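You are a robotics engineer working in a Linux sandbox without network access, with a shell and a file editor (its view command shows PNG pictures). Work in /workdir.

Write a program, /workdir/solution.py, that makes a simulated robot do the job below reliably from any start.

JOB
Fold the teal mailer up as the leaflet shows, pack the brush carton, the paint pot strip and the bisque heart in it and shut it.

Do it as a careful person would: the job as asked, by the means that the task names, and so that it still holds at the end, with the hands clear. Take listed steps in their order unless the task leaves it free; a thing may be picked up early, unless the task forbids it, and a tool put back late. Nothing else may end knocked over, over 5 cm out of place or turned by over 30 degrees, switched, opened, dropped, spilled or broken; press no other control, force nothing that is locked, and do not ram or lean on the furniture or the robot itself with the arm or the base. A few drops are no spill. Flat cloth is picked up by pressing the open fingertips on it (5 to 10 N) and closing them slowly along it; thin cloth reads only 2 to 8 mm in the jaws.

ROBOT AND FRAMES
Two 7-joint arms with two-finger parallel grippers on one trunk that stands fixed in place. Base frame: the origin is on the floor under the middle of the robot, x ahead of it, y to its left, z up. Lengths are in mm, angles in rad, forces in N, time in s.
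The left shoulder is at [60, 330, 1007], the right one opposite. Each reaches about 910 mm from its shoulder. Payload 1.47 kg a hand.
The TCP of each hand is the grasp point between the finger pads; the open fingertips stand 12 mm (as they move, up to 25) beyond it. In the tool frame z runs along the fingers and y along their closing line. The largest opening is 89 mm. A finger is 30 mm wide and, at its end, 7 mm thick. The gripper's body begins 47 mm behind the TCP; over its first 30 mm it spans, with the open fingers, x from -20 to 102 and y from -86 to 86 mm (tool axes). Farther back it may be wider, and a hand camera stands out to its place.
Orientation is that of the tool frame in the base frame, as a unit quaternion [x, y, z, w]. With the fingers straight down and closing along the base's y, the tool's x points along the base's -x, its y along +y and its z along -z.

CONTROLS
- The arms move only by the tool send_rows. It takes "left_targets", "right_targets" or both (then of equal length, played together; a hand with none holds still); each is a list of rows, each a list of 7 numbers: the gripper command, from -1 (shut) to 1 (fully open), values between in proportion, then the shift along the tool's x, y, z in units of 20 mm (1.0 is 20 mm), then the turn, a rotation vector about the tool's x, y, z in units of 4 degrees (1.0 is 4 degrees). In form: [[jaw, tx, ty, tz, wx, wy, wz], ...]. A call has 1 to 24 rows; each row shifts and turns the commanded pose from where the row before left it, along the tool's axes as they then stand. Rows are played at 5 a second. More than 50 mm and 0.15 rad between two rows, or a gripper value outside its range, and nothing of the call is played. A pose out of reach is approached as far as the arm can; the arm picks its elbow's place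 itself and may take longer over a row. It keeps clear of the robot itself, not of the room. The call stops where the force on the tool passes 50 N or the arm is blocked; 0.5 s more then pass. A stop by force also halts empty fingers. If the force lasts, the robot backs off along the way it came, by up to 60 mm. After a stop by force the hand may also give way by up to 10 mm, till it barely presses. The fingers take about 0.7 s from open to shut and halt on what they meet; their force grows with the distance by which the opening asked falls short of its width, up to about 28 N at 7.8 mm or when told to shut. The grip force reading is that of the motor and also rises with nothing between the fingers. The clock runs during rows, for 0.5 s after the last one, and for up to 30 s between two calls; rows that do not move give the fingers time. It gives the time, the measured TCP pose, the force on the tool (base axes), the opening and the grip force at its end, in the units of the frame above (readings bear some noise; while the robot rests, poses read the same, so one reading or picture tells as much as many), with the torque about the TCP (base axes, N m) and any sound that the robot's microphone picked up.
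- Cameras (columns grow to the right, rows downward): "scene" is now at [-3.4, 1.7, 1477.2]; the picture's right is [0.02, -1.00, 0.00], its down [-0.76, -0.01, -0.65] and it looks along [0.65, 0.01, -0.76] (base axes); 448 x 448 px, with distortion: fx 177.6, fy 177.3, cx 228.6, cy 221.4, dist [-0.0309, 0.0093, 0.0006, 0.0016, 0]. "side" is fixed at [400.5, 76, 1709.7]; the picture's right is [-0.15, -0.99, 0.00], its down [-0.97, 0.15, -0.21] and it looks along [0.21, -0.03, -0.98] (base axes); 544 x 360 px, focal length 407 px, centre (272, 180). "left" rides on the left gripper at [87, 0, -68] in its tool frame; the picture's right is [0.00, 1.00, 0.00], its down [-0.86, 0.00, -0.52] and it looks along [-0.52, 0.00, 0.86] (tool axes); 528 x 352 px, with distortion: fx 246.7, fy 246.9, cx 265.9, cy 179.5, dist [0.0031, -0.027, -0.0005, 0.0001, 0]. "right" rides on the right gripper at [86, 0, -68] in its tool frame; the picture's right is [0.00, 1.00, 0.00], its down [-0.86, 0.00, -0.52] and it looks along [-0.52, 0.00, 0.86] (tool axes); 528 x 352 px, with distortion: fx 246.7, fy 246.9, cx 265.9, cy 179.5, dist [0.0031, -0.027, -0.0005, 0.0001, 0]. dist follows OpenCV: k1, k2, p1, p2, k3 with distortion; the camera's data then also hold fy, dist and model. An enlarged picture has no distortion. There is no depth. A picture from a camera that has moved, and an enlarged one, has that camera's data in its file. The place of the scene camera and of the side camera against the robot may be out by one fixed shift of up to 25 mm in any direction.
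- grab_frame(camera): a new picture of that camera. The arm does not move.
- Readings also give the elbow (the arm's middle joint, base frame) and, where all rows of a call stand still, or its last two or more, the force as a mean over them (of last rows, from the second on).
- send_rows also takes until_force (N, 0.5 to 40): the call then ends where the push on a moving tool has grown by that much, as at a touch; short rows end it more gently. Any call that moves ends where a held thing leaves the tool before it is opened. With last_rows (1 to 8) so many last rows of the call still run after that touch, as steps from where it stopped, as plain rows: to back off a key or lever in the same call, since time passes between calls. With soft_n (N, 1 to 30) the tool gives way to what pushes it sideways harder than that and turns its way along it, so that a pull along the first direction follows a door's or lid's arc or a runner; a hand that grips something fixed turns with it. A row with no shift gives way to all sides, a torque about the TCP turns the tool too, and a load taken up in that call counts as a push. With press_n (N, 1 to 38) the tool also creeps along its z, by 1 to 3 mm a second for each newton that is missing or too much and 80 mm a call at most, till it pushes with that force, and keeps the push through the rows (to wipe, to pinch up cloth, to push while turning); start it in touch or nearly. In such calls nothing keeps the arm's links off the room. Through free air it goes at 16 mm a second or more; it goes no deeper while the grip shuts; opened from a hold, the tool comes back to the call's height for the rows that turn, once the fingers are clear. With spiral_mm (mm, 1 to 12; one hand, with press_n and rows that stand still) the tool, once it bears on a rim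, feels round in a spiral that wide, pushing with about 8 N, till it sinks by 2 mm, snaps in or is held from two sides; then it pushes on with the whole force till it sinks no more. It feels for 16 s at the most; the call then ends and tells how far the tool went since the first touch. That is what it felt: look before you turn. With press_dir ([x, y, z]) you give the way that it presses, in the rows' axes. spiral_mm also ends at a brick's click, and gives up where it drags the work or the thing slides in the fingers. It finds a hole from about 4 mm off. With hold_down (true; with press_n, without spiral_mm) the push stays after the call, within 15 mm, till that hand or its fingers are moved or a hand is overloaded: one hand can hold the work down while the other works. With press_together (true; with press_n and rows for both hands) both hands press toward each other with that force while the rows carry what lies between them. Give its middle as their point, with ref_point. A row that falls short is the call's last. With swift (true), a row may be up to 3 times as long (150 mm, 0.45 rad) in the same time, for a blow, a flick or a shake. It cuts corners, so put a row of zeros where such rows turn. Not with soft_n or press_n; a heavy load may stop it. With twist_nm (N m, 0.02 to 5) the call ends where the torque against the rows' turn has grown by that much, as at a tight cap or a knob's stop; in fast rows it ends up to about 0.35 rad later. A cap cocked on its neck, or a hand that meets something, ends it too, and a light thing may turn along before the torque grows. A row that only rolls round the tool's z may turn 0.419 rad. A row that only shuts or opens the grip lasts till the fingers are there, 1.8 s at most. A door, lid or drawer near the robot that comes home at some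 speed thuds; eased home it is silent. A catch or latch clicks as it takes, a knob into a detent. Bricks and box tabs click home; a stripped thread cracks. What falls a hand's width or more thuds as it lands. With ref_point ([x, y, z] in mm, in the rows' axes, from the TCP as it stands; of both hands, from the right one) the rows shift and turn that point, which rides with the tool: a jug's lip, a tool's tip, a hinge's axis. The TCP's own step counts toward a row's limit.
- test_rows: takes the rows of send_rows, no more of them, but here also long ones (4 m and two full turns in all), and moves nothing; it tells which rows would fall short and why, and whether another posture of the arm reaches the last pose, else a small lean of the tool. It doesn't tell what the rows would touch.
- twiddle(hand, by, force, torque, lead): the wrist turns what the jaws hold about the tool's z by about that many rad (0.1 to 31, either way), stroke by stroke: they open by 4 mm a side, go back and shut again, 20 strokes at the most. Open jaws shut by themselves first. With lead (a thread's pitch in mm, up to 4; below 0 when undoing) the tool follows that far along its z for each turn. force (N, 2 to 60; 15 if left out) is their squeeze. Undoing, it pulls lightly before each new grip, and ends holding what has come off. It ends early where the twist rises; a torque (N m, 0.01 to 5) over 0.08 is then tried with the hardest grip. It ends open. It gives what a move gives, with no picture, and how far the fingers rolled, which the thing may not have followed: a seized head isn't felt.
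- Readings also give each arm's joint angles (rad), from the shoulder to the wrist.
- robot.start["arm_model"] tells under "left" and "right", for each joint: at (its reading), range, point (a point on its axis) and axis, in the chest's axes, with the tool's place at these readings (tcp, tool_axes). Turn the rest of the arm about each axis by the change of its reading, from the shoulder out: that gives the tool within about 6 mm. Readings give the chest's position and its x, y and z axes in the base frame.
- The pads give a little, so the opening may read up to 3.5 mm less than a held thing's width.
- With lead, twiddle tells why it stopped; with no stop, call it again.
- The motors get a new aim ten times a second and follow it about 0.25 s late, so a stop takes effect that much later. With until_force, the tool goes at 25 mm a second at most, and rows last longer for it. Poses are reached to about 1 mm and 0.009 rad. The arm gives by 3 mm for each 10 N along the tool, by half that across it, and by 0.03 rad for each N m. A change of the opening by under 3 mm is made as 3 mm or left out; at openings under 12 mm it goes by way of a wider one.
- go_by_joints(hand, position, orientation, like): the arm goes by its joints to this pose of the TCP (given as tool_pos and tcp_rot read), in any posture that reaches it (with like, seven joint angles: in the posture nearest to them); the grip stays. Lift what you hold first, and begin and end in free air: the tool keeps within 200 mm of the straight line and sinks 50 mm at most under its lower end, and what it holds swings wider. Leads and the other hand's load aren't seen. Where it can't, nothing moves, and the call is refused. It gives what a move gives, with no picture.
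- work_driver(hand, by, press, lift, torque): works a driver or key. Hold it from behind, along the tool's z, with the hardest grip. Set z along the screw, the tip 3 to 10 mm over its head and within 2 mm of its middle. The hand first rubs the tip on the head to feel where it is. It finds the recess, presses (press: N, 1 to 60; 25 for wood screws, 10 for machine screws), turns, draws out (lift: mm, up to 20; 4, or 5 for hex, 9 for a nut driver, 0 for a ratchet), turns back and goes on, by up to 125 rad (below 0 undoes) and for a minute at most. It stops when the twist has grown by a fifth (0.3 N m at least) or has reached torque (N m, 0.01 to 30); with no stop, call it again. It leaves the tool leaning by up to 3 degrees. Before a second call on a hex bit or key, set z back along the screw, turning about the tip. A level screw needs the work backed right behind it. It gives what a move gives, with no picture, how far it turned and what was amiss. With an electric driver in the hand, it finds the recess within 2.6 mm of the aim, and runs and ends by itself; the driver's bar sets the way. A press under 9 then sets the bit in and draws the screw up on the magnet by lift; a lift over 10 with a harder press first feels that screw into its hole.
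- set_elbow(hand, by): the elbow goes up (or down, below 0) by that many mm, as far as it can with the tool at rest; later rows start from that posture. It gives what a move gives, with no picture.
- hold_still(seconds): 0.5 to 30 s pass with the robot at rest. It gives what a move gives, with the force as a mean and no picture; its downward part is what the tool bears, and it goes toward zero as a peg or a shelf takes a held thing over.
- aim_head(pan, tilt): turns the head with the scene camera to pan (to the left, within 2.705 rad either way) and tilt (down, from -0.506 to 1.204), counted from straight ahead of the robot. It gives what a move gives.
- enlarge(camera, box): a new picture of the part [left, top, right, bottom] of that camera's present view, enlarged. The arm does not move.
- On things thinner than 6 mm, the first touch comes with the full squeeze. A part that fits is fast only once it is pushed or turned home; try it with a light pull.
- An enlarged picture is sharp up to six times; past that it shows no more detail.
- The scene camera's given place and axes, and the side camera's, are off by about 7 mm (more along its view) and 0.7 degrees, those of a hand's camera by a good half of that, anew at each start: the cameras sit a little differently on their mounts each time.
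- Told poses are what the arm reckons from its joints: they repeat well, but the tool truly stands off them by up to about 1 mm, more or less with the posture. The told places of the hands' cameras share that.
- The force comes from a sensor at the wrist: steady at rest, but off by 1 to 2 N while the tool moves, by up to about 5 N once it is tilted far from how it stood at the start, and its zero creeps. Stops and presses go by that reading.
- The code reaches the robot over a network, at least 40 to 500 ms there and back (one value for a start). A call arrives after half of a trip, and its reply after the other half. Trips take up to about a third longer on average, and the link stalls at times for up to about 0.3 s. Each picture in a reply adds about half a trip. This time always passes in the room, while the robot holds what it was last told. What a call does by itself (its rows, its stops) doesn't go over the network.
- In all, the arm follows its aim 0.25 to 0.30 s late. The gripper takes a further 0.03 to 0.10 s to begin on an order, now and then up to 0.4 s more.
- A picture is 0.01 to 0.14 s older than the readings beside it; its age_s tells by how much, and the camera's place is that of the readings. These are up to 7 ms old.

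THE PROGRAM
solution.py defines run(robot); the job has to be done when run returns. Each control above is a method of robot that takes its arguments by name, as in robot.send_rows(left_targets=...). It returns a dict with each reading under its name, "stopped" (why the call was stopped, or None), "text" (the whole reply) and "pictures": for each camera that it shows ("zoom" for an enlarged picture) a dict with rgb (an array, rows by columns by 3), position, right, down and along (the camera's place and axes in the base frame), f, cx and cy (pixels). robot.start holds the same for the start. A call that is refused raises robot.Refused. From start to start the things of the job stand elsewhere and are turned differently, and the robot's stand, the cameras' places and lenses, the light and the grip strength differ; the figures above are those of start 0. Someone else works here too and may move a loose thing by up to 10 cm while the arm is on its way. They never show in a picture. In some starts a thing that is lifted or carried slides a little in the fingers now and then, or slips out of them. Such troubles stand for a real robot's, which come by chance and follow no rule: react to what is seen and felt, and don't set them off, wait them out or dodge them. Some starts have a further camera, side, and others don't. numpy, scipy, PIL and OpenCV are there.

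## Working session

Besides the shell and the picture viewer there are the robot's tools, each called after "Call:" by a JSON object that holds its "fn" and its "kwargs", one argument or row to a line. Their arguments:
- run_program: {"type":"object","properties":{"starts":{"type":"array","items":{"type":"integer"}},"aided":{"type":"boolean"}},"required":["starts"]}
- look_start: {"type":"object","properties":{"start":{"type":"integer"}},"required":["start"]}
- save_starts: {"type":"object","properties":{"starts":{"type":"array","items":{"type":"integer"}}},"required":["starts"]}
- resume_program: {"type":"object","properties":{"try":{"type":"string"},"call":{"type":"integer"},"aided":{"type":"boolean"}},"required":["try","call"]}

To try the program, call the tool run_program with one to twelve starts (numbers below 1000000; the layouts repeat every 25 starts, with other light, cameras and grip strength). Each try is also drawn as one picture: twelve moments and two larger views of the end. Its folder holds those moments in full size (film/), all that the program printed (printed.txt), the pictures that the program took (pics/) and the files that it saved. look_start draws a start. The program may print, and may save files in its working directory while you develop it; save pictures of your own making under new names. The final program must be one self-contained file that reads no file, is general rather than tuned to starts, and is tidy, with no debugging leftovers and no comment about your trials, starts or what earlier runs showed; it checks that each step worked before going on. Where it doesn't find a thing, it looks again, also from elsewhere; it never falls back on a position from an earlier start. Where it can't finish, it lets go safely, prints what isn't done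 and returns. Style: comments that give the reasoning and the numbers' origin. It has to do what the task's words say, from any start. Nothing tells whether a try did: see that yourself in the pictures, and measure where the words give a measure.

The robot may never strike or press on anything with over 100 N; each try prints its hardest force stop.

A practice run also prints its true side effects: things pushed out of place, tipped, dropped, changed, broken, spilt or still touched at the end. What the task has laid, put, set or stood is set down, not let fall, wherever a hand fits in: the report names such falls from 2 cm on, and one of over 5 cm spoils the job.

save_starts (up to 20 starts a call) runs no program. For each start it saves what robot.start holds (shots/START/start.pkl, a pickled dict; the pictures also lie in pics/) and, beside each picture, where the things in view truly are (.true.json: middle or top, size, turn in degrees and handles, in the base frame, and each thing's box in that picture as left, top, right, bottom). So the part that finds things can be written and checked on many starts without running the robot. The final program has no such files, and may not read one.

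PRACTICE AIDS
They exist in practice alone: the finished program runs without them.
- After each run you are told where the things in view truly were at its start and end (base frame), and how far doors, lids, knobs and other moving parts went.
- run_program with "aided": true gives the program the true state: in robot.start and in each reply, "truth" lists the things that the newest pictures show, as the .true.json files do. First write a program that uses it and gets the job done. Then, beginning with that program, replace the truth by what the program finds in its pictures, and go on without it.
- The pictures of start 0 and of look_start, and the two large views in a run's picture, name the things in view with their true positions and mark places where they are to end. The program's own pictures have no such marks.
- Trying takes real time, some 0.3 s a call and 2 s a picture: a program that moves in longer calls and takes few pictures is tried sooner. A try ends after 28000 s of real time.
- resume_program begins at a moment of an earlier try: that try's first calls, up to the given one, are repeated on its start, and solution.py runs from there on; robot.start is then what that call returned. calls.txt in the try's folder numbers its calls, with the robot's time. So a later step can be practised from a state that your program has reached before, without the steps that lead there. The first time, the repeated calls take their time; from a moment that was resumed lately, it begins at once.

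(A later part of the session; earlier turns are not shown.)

```bash
cd /workdir; wc -l src/*.py; cat src/p6.py
```

```text
  417 src/p1.py
  327 src/p2.py
   82 src/p3.py
  157 src/p4.py
  489 src/p5.py
  344 src/p6.py
  233 src/p7.py
 2049 total


# ------------------------------------------------------- picking things up, packing

# turn: the bearing of the camera's side in the thing's frame. lean: towards the camera's side.
# A hand only leans about its closing line, and keeps that lean, so the thing stays level.
Grip = namedtuple("Grip", "turn lean")
# How a thing is moved: by which routine, hand and grip, through which poses, and to which place.
Plan = namedtuple("Plan", "action hand grip way goal")

AWAY = Pose(400, 430, FLY_HEIGHT, 270, 0, 20, 0)  # the idle hand, in the table's frame
CARRY = 26  # a carried thing's underside: just over the other things, so that a slip does no harm
OVER_WALL = 73  # likewise, 13 mm over the box's walls
OVER_LID = 150  # the last resort, where no way leads round the box; the gripper then clears the open lid
# The box is only wide enough for jaws that close along Y, so the long things go in by their ends.
# Leaning 12 degrees to the front keeps the gripper off the lid. The carton and the strip lie side
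# by side with room for a finger's edge between them, the heart on both. (X, Z) of their undersides:
SLOTS = {CARTON: (-14, CARD), STRIP: (22, CARD), HEART: (4, CARD + THING_HEIGHT)}
PACK_LEAN = 12
PACK_GRIPS = (90, 270), (PACK_LEAN,)  # turns and leans
# From here a hand's camera sees the box's floor over the front wall.
OVER_BOX = Pose(15, 20, 90, 180, -PACK_LEAN, 0, OPEN)
# The outline of a tall thing takes in its foot and some shadow, and the balls round a finger are
# generous. So if there is no other way, the planner lets them overlap by this much.
SLACK = 16


def span(thing, grip):
    return thing.length if grip.turn % 180 == 90 else thing.width


def raised(pose, mm):
    return pose._replace(z=pose.z + mm)


def holding(hand, thing, place, grip, spin=None):
    """The hand's own pose for a thing that lies at a place. The pads' lower corner stays 4 mm up."""
    height = 4 + 15 * abs(cos_sin(grip.lean)[1])
    x, y, z, own_spin = hand.to_own(Pose(place.x, place.y, place.z + height, place.yaw + grip.turn, 0, 0, 0))[:4]
    spin = 150 + (own_spin - 150) % 360 if spin is None else spin
    return Pose(x, y, z, spin, *(grip.lean * np.array(cos_sin(spin))), span(thing, grip))


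def in_box(box, x, y, z, grip):
    """The place of a thing at this point of the box, held with the hand's camera to the front."""
    return Frame(*frame_of(box).to_base([x, y, z]), box["yaw"] + 180 - grip.turn)


class Planner:
    """Finds hand, grip and way for moving one thing, clear of everything else that is known."""

    def __init__(self, job, thing, box):
        self.job, self.thing, self.box, self.table = job, thing, box, job.table
        job.bot.frame = job.table.frame
        turns, shifts = panel_places(box)
        flat = grid(Frame(0, 0, CARD / 2, 0), (-104, 240), (-204, 204), 8).reshape(-1, 3)
        panels = MAILER.label_at(flat)
        card = (turns[panels] @ flat[..., None])[panels >= 0, :, 0] + shifts[panels[panels >= 0]]
        self.others = [footprint(other, place) + 10 * Z for other, place in job.places.items() if other is not thing]
        self.card = cKDTree(card[card[:, 2] > self.table.z + 10])
        self.rest = cKDTree(np.vstack([self.table.obstacles, *self.others]))
        self.slack, self.height = 0, CARRY

    def first(self, *makers):
        """The first plan that one of the makers comes up with; without slack, and low, if it can."""
        for (self.slack, self.height), make in itertools.product(
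                ((0, CARRY), (SLACK, CARRY), (SLACK, OVER_LID)), makers):
            plan = make()
            if plan:
                return plan
        return None

    def room(self, hand, pose):
        """The gripper's clearance, less the 4 mm by which things may be off."""
        tcp, axes = tool_place(hand.to_base(pose))
        balls = gripper_balls(round(pose.w))
        middles = balls[:, :3] @ axes.T + tcp
        gaps = np.minimum(self.card.query(middles)[0], self.rest.query(middles)[0] + self.slack)
        return (gaps - balls[:, 3]).min() - 4

    @staticmethod
    def reaches(hand, pose):
        joints = hand.arm.posture(pose, EASY_SWIVEL)
        return joints is not None and joints[Arm.ELBOW] > 0.6

    def can_hold(self, hand, pose):
        wide = opened(pose, min(OPEN, pose.w + 20))
        return (all(self.room(hand, part) > 0 for part in (wide, backed(wide, 50), raised(wide, 50), raised(wide, 110)))
                and all(self.reaches(hand, hand.to_base(part)) for part in (backed(wide, 50), pose)))

    def route(self, hand, grip, start, end):
        """The roomiest of some ways between two poses that keep over the table, or None.
        They are straight or bowed, and the hand turns all along, or early or late."""
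        first, last = np.array([start[:3], end[:3]]) + self.height * Z
        aside = np.cross(Z, unit(last - first + 1e-6))
        ways = []
        for bow, turning in itertools.product((0, 40, -40, 80, -80, 120, -120), ((0, 1), (0, 0.3), (0.75, 1))):
            shares = np.union1d(np.linspace(0, 1, 17), np.linspace(*turning, int(abs(end.spin - start.spin) / 15)))
            points = first + np.outer(shares, last - first) + np.outer(bow * np.sin(np.pi * shares), aside)
            if not self.table.at(self.table.free, points * (1, hand.side, 1)).all():
                continue
            spins = np.interp(shares, turning, (start.spin, end.spin))
            way = [Pose(*point, spin, *lean, start.w)
                   for point, spin, lean in zip(points, spins, grip.lean * np.transpose(cos_sin(spins)))]
            rooms = np.array(list(itertools.takewhile(lambda mm: mm > 0, (self.room(hand, pose) for pose in way))))
            if len(rooms) == len(way):
                ways.append(((np.maximum(12 - rooms, 0) ** 2).mean() + abs(bow) / 700, way))
        return next((way for _, way in sorted(ways)
                     if all(self.reaches(hand, hand.to_base(pose)) for pose in way)), None)

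    def holds(self, place, turns=(0, 180, 90, 270), leans=(0, -12, 12, -24, 24)):
        """The hands and grips that can take the thing from a place, the nearer hand first."""
        if self.thing is HEART:  # it can also be held between a flank and the lobe opposite
            turns = (0, 90, 180, 270, 45, 135, 225, 315)
        for hand in sorted(self.job.hands, key=lambda hand: np.linalg.norm(hand.arm.shoulder - place[:3])):
            for grip in itertools.starmap(Grip, itertools.product(turns, leans)):
                pose = holding(hand, self.thing, place, grip)
                if self.can_hold(hand, pose):
                    yield hand, grip, pose

    def to_box(self, place):
        """To the box's side, with a grip and a hand that can go on from there to the thing's slot."""
        box, (x, z) = self.box, SLOTS[self.thing]
        side = np.sign(frame_of(box).to_local(place[:3])[1])
        for hand, grip, start in self.holds(place, *PACK_GRIPS):
            goal = in_box(box, -25, 160 * side, 0, grip)
            gate, slot = (holding(hand, self.thing, frame, grip) for frame in (goal, in_box(box, x, 0, z, grip)))
            needed = [hand.to_base(pose) for pose in (raised(gate, OVER_WALL), raised(slot, OVER_WALL - z), slot)]
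            if all(self.reaches(hand, pose) for pose in needed):
                way = self.route(hand, grip, start, gate)
                if way:
                    return Plan(put_in_box, hand, grip, way, goal)
        return None

    def to_table(self, place, spots, suits):
        """To the first of some spots that can be got to, in a turn that suits."""
        holds, suits = list(self.holds(place)), cache(suits)
        for spot, (hand, grip, start) in itertools.product(spots, holds[:16]):
            for spin in sorted((190, 270, 360, 450), key=lambda spin: abs(spin - start.spin)):
                goal = Frame(*spot, wrap(mirrored(Pose(0, 0, 0, spin, 0, 0, 0), hand.side).spin - grip.turn))
                end = holding(hand, self.thing, goal, grip)
                if self.can_hold(hand, end) and suits(goal):
                    way = self.route(hand, grip, start, end)
                    if way:
                        return Plan(move_on_table, hand, grip, way, goal)
        return None

    def spots(self, shunned, near):
        """Places for the thing outside a zone, with the whole of it on free table, nearest first."""
        table = self.table
        barred = table.grown(shunned | ~table.free, self.thing.length / 2 + 8)
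        if self.others:
            barred |= table.grown(table.hull(self.others), 75)
        spots = table.points[::6, ::6][~barred[::6, ::6]]
        stretch = np.min([np.linalg.norm((spots - hand.arm.shoulder)[:, :2], axis=1) for hand in self.job.hands], 0)
        cost = np.linalg.norm(spots - near, axis=1) + 3 * np.maximum(stretch - 680, 0)
        return spots[np.argsort(cost)][:25]


def search(job, thing):
    """Look for a thing all over the table, from several places."""
    table = job.table
    middle = np.array([np.mean(Table.X_RANGE), table.left - 330, table.z])
    for x, y, spin in ((0, 210, 450), (60, 230, 190), (0, 200, 290)):
        job.bot.frame = Frame(table.front + 80, *middle[1:], 0)
        job.fly(Pose(x, y, LOOK_HEIGHT, spin, 0, 0, OPEN))
        views = [job.eyes.zoom(middle, 430), job.eyes.grab("left"), job.eyes.grab("right")]
        place = find_thing(thing, views, middle, 480)
        if place and table.at(table.free, np.array(place[:3])):
            job.places[thing] = place
            break
    job.go_home()
    return thing in job.places


def withdraw(hand):
    """From over a thing, up and back towards the shoulder, to where a move by joints can begin."""
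    aim = hand.to_base(Pose(z=FLY_HEIGHT))
    away = aim[:2] - hand.arm.shoulder[:2]
    x, y = aim[:2] - unit(away) * max(0, np.linalg.norm(away) - 620)
    hand.go(hand.to_own(aim._replace(x=x, y=y)))


def fetch(job, thing, plan):
    """Take the thing and carry it along the plan's way. It may have been moved meanwhile, so the
    last look is from 5 cm; if it isn't there, the hand withdraws and this tells False."""
    hand, place = plan.hand, job.places.pop(thing)
    job.bot.frame = job.table.frame
    pose = holding(hand, thing, place, plan.grip)
    width, wide = pose.w, min(OPEN, pose.w + 20)
    hand.other.fly(AWAY)
    hand.fly(opened(pose, wide)._replace(z=FLY_HEIGHT))
    hand.go(Pose(), backed(opened(pose, wide), 50))
    seen = find_thing(thing, [job.eyes.grab(hand.name)], np.array(place[:3]), 110)
    turn = seen and wrap(seen.yaw - place.yaw, 180)
    if not seen or np.linalg.norm(np.subtract(seen[:3], place[:3])) > 15 or abs(turn) > 12:
        if seen:
            job.places[thing] = seen
        withdraw(hand)
        job.go_home()
        return False
    place = seen._replace(yaw=place.yaw + turn)
    pose = opened(holding(hand, thing, place, plan.grip, pose.spin + hand.side * turn), wide)
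    # The carton's ends leave only 2 mm a side, so a finger may land on one: then try a little aside.
    for aside in (0, 2.5, -2.5):
        down = Pose(*(pose[:3] + aside * tool_axes(*pose[3:6])[:, 1]), *pose[3:])
        hand.go(backed(down, 20))
        if not hand.go(down, step=5, until_force=4):
            break
        hand.go(backed(hand.pose, 12))
    else:
        raise Failed(f"the fingers don't get round the {thing.name}")
    hand.go(opened(hand.pose, width - 9), step=OPEN)  # 8 mm short gives the full squeeze
    if abs(hand.width - width + 1) > 5:
        raise Failed(f"the {thing.name} is not in the jaws; they read {hand.width:.1f} mm")
    hand.holds = thing
    hand.go(raised(hand.pose, plan.way[0].z - holding(hand, thing, place, plan.grip).z), step=12)
    hand.go(*(opened(pose, hand.aim.w) for pose in plan.way[1:]), step=25)
    return True


def put_down(hand, thing, place, grip):
    """Lower the thing to its place till it stands there, let go, and rise 5 cm."""
    pose = holding(hand, thing, place, grip, hand.pose.spin)
    hand.go(raised(opened(pose, hand.aim.w), 9), step=15, until_force=8)
    hand.set_down()
    hand.go(raised(opened(pose, hand.aim.w), 50), step=15)


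def move_on_table(job, thing, plan):
    if fetch(job, thing, plan):
        put_down(plan.hand, thing, plan.goal, plan.grip)
        seen = find_thing(thing, [job.eyes.grab(plan.hand.name)], np.array(plan.goal[:3]), 60)
        if seen:
            job.places[thing] = seen
        withdraw(plan.hand)
        job.go_home()


def work_zone(job):
    """The part of the table that the blank and the low fingers will sweep."""
    start, goal = frame_of(job.box), edge_stage(job)
    boxes = [flat_blank(Frame(*frame)) for frame in np.linspace(start._replace(yaw=wrap(start.yaw)), goal, 12)]
    boxes += [{**flat_blank(side_stage(job, hand)), "back": 60} for hand in job.hands]
    zone = job.table.hull([np.vstack(MAILER.surfaces(box)[0]) for box in boxes[11:]])
    zone |= np.any([job.table.cover(box) for box in boxes], axis=0)
    return job.table.grown(zone, 22)


def lid_stage(job):
    """Where the box is packed and shut. It stands square, for both hands lie flat beside it at once."""
    return job.stage(work_depth(job), 440, 0)


def square_box(job):
    """Leave the box at that place, if it isn't near it yet."""
    if job.right.holds or not job.is_at(lid_stage(job), 35, 45, 15):
        # Of free hands, it is the one whose wrist turns so far.
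        hand = job.right if job.right.holds or wrap(job.box["yaw"]) > 0 else job.left
        bring_box(job, hand, lid_stage(job))
        let_box_go(job, hand)
        job.bot.both(Pose(z=FLY_HEIGHT))
        job.go_home()


def packing_planner(job, thing):
    """A planner for the time when the open box will stand at that place."""
    walls = [name for name in PANELS if name.split()[-1] not in ("floor", "lid", "flap", "wing")]
    return Planner(job, thing, {**flat_blank(lid_stage(job)), **dict.fromkeys(walls, 90)})


def in_the_way(job):
    """The things that lie where the mailer will be worked on, or that the box would bar the way to."""
    zone = work_zone(job)

    def stays(thing, place):
        if job.table.at(zone, footprint(thing, place)).any():
            return False
        planner = packing_planner(job, thing)
        return planner.first(lambda: any(planner.holds(place)))

    return [thing for thing in THINGS if thing not in job.places or not stays(thing, job.places[thing])]


def clear_the_way(job):
    """Set aside the things that are in the way; best so that they can go straight to the box later."""
    for thing in in_the_way(job):
        if thing not in job.places and not search(job, thing):
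            raise Failed(f"the {thing.name} is nowhere to be seen")
        if thing in in_the_way(job):
            planner, later, place = Planner(job, thing, job.box), packing_planner(job, thing), job.places[thing]
            to_spot = partial(planner.to_table, place, planner.spots(work_zone(job), place[:3]))
            plan = planner.first(partial(to_spot, later.to_box), partial(to_spot, lambda goal: any(later.holds(goal))))
            if not plan:
                raise Failed(f"there is no way to set the {thing.name} aside")
            move_on_table(job, thing, plan)


def look_in_box(job, thing, hand):
    """From over the box, see whether the thing lies inside: on the floor or on another one."""
    job.bot.frame = box = frame_of(job.box)
    hand.go(Pose(z=OVER_BOX.z), OVER_BOX)
    view = job.eyes.grab(hand.name)
    for z in (CARD, CARD + THING_HEIGHT):
        seen = find_thing(thing, [view], box.to_base(z * Z), 60)
        if seen and (abs(box.to_local(seen[:3])[:2]) < (WALL_X, EAR_Y)).all():
            job.packed.add(thing)
    hand.go(Pose(-25, 120, 130, 220), Pose(-25, 200, FLY_HEIGHT, 270))
    job.go_home()


def put_in_box(job, thing, plan):
    """The thing is carried low to the box's side, and only there lifted over the wall."""
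    hand, grip, (x, z) = plan.hand, plan.grip, SLOTS[thing]
    if fetch(job, thing, plan):
        job.look()
        slot = in_box(job.box, x, 0, z, grip)
        over = raised(opened(holding(hand, thing, slot, grip), hand.aim.w), OVER_WALL - z)
        hand.go(Pose(z=over.z), over, step=20)
        put_down(hand, thing, slot, grip)
        job.put_in.add(thing)
        look_in_box(job, thing, hand)


def pack(job, thing):
    """Put a thing in its slot. If no hand can take it there from where it lies, it is first laid
    beside the box, turned so that one can."""
    square_box(job)
    if thing not in job.places:  # it slipped, was moved, or wasn't seen in the box
        job.bot.frame = frame_of(job.box)
        job.left.go(Pose(-25, 120, 150, 220, -PACK_LEAN, 0), raised(OVER_BOX, 30))
        look_in_box(job, thing, job.left)
        if thing in job.packed or not search(job, thing):
            job.packed |= job.put_in & {thing}  # hidden in the box, then, where it was felt to stand
            return
    job.look()
    planner, place = Planner(job, thing, job.box), job.places[thing]
    box = frame_of(job.box)
    near = box.to_base([-25, 180 * np.sign(box.to_local(place[:3])[1]), 0])
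    spots = planner.spots(job.table.grown(job.table.cover(job.box), 30), near)
    plan = planner.first(partial(planner.to_box, place), partial(planner.to_table, place, spots, planner.to_box))
    if not plan:
        raise Failed(f"there is no way to get the {thing.name} to the box")
    plan.action(job, thing, plan)
```

```bash
cd /workdir; cat src/p7.py
```

```text
# ---------------------------------------------------------------------- the lid

WALL_HEIGHT, LID_LENGTH = LID_X - WALL_X, FLAP_X - LID_X
WING_Z = 37  # from the lid's crease; a wing is long here, and a hand that lies flat clears the side wall


def lid_crease(box):
    c, s = cos_sin(box["back"])
    return np.array([WALL_X + WALL_HEIGHT * c, 0, CARD / 2 + WALL_HEIGHT * s])


def on_lid(box, *pose):
    """A pose that is given from the crease of an upright lid, for the lid as it stands."""
    pose = swung(Pose(*pose), 0 * X, Y, 90 - box["back"] - box["lid"])
    return Pose(*(pose[:3] + lid_crease(box)), *pose[3:])


def clamp_lid(box, hand):
    """Grip the flat tuck flap over its corner. Askew, the pads span 50 mm of its width, and so bear
    twice the 0.5 N m with which the push on a wing twists the box."""
    grip = on_lid(box, 0, 15, LID_LENGTH - 2, 270, 0, 50, 0)
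    above = backed(opened(grip, OPEN), 75)
    hand.go(above._replace(y=170), above)
    hand.go(opened(grip, OPEN), step=25)
    hand.go(grip, step=15)
    if not 1 < hand.width < 6:
        raise Failed(f"the tuck flap is not in the jaws; they read {hand.width:.1f} mm")


def unclamp_lid(hand):
    hand.go(opened(hand.pose, 30), step=30)
    hand.go(backed(hand.pose, 90), Pose(y=150, w=0))


def pinch_wing(box, hand):
    """One finger takes the wing round; the other goes behind the lid, and they pinch the two together."""
    def outside(angle, radius):
        return on_lid(box, *pushing(np.array([0, WING_Y, WING_Z]), Y, -X, angle, radius, *FLAT))

    def jaws(inner, outer, y):
        return on_lid(box, (inner + outer) / 2, y, WING_Z, *FLAT, outer - inner)

    hand.go(on_lid(box, 30, 145, WING_Z + 12, *FLAT, 0), on_lid(box, 30, 101, WING_Z + 8, *FLAT, 0))
    hand.go(on_lid(box, 0, 101, WING_Z + 8, *FLAT, 0), outside(45, 24), step=8)
    hand.go(outside(70, 25), outside(88, 26), step=8)
    hand.go(jaws(-26, 8, 80), step=8)
    hand.go(jaws(-23, 6, 64), step=6)
    hand.go(jaws(-14, 5, 52), step=6)
    hand.go(jaws(-1.5, -1.5, 50), step=20)
    hand.bot.wait(0.5)
    if not 5 < hand.width < 11:  # two layers of card and the bend between them
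        raise Failed(f"the wing is not pinched to the lid; the jaws read {hand.width:.1f} mm")


def let_wing_go(box, hand):
    """Only the finger on the wing moves at first; the other would drag the box."""
    hand.go(on_lid(box, -27, 50, WING_Z, *FLAT, 58), step=20)
    hand.go(on_lid(box, -24, 135, WING_Z + 30, *FLAT, 58), Pose(y=165, ly=50, w=0), step=20)


def crease_flap(box, hand):
    """The tuck flap is only folded to 110: it should still spring against the front wall, to hold the lid.
    It is pushed near the hand that holds the lid, so as not to twist the lid out of that."""
    tilt = box["back"] + box["lid"] - 90
    attitude = (450, tilt - 5, 15)
    way = [on_lid(box, *pushing(np.array([0, -15, LID_LENGTH]), Z, -X, angle, radius, *attitude))
           for angle, radius in ((45, 26), (70, 30), (90, 32), (110, 32))]
    hand.go(on_lid(box, 0, 170, LID_LENGTH + 80, 330, tilt, 30, 0), on_lid(box, 42, -15, LID_LENGTH + 90, *attitude, 0),
            on_lid(box, 42, -15, LID_LENGTH + 30, *attitude, 0))
    hand.go(on_lid(box, 5, -15, LID_LENGTH + 30, *attitude, 0), way[0], step=8)
    hand.go(*way[1:], step=8)
    hand.bot.wait(0.5)
    hand.go(*way[-2::-1], step=15)
    hand.go(on_lid(box, -10, -15, LID_LENGTH + 80, *attitude, 0))
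    hand.go(on_lid(box, -40, 170, LID_LENGTH + 90, 450, tilt, 20, 0))


def fold_wing(job, hand, with_flap):
    """One hand always holds the lid, so that its own crease stays straight."""
    job.look()
    square_box(job)
    box, holder = job.box, hand.other
    hand.steer(EASY_SWIVEL, on_lid(box, 10, 190, WING_Z + 80, 270, 0, 50, 0))
    clamp_lid(box, holder)
    pinch_wing(box, hand)
    if with_flap:
        unclamp_lid(holder)
        crease_flap(box, holder)
        let_wing_go(box, hand)
    else:
        let_wing_go(box, hand)
        unclamp_lid(holder)
    job.look_from_rest({f"{hand.name} wing": 102, "flap": 52} if with_flap else {f"{hand.name} wing": 92})


def hold_box_down(hand):
    """Press on the top of a side wall."""
    hand.go(Pose(-10, 190, 140, 450, 0, 20, 0), Pose(0, 105, 100, 450, 0, 13))
    hand.press_on(Pose(0, 93.5, 66), 25)


def ease_wing(job, hand):
    """A wing that was pinched for long leans inwards. From under the tuck flap, a finger bends it back."""
    outside, before = Pose(-60, 150, 150, 360, -30, 20, 0), Pose(-50, 35, 145, 360, -45, 0)
    hold_box_down(hand.other)
    hand.go(outside, before, Pose(15, 35, 100))
    hand.go(Pose(y=76), step=8)
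    job.bot.wait(0.5)
    hand.go(Pose(y=35), step=15)
    hand.go(before, outside)
    hand.other.lift_off()
    hand.other.go(Pose(y=170, z=140))
    job.look_from_rest({f"{hand.name} wing": 92})


def shut_lid(job):
    """The right hand holds the box down by a side wall. The left one pushes the lid over with its
    outer finger, while its inner finger curls the tuck flap in behind the front wall."""
    left, right = job.hands
    square_box(job)
    if job.box["right wing"] > 97 and job.box["lid"] < 15:
        ease_wing(job, right)
    left.go(Pose(-60, 170, 170, 450, 0, 10, 0))
    left.steer(0, Pose(-80, 25, 120, 450, -5, 5))
    hold_box_down(right)
    # The flap needs the box's place to 2 mm along X, and the press may have shifted it: feel the front wall.
    left.go(Pose(-76, 25, 48), Pose(-70, 25, 35, 450, -8, 0))
    if not left.go(Pose(x=-52), step=1.5, until_force=2):
        raise Failed("the front wall is not where it was seen")
    shift = left.true_pose.x + 13.5 + WALL_X + CARD / 2  # the finger's back is 13.5 from the fingertips' middle
    job.bot.frame = Frame(*job.bot.frame.to_base(shift * X), job.bot.frame.yaw)
    crease = lid_crease(job.box)[::2]  # from here on points are (X, Z)

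    def along(slope):
        c, s = cos_sin(slope)
        return np.array([-c, s])

    def on_top(slope, radius):
        return crease + radius * along(slope) + CARD / 2 * along(slope + 90)

    def on_flap(slope, angle, radius):
        return crease + LID_LENGTH * along(slope) + radius * along(slope - angle) + CARD / 2 * along(slope - angle + 90)

    def jaws(outer, inner):
        (x, z), (dx, dz) = (outer + inner) / 2, outer - inner
        return Pose(x, 0, z, 450, np.degrees(np.arctan2(-dz, dx)), 0, np.hypot(dx, dz))

    def outer_only(outer, lean, w):
        return jaws(outer, outer + w * along(lean))

    slowly = dict(step=5, turn=4)
    left.go(Pose(x=-75), Pose(-60, 5, 225), Pose(crease[0] - 30, 0, 220, 450, 0, 0, 85))
    left.go(outer_only(on_top(95, 70) + (9, 0), 0, 85))
    left.go(*(outer_only(on_top(slope, 70), lean, 85) for slope, lean in ((90, 2), (72, 14), (55, 27))), **slowly)
    # The flap's tip has to pass the front wall's top on its inside, so it is curled to 120 meanwhile.
    for slope, angle, on_flap_at, on_lid_at in ((55, 45, 35, 70), (55, 70, 35, 70), (53, 92, 35, 68), (49, 110, 35, 64),
                                                (43, 121, 35, 60), (32, 123, 34, 52), (23, 114, 23, 46)):
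        left.go(jaws(on_top(slope, on_lid_at), on_flap(slope, angle, on_flap_at)), **slowly)
    left.go(outer_only(on_top(22, 46), 0, 62), **slowly)
    left.go(outer_only(on_top(14, 56), 10, 62), outer_only(on_top(5, 70), 14, 62), **slowly)
    left.go(outer_only(on_top(-3, 70), 14, 62), **slowly)
    job.bot.wait(DWELL)
    left.go(Pose(z=120), step=8)
    right.lift_off()
    job.bot.both(Pose(0, 170, 140, 450, 0, 10, 0))
    job.bot.wait(DWELL)  # a lid that doesn't hold has crept up by then
    job.look_from_rest({"lid": 90, "flap": 88})


# ---------------------------------------------------------------- the whole job

# A step is done when its creases stand at their least angles and its check holds.
Step = namedtuple("Step", "what action creases check attempts", defaults=({}, lambda: True, 4))


def steps(job):
    yield Step("find the mailer and the things", job.survey, check=lambda: job.table, attempts=2)
    yield Step("make room for the work", partial(clear_the_way, job), check=lambda: not in_the_way(job), attempts=6)
    yield Step("lift the back wall", partial(lift_back_wall, job), {"back": 45})
    yield Step("fold the back wall up", partial(set_back_wall, job), {"back": 78})
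    yield Step("lift the front wall", partial(lift_front_wall, job), {"front": 35})
    yield Step("fold the front wall up", partial(set_front_wall, job), {"front": 72})
    for hand in job.hands:
        for end, action in (("front", fold_front_ear), ("back", fold_back_ear)):
            ear = f"{hand.name} {end} ear"
            yield Step(f"fold the {ear} in", partial(action, job, hand), {ear: 87})
    for hand in job.hands[::-1]:
        wall = f"{hand.name} wall"
        yield Step(f"roll the {wall} over", partial(fold_side_wall, job, hand), {wall: 82},
                   partial(job.latched.__contains__, hand))
    for thing in THINGS:
        yield Step(f"pack the {thing.name}", partial(pack, job, thing),
                   check=partial(job.packed.__contains__, thing), attempts=7)
    yield Step("fold the left wing in", partial(fold_wing, job, job.left, False), {"left wing": 80})
    yield Step("fold the right wing and the tuck flap in", partial(fold_wing, job, job.right, True),
               {"right wing": 80, "flap": 35})
    yield Step("shut the lid", partial(shut_lid, job), {"lid": 84})


def achieve(job, step):
    """Repeat a step till its result is seen. Before each new attempt the hands get clear, and look."""
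    def done():
        return all(job.box[name] >= least for name, least in step.creases.items()) and step.check()

    for number in range(step.attempts):
        try:
            if number:
                job.retreat()
                if job.table:
                    job.look({name: job.box[name] for name in step.creases})
            if not done():
                step.action()
            if done():
                return True
        except Failed as failure:
            print(f"  starting over, as {failure}")
    return False


def run(robot):
    job = Job(robot)
    to_do = list(steps(job))
    while to_do:
        print(to_do[0].what)
        if not achieve(job, to_do[0]):
            with suppress(Failed):
                job.retreat()
            print("Not done:", "; ".join(step.what for step in to_do))
            return
        del to_do[0]
    print("The mailer is folded, packed and shut.")
```

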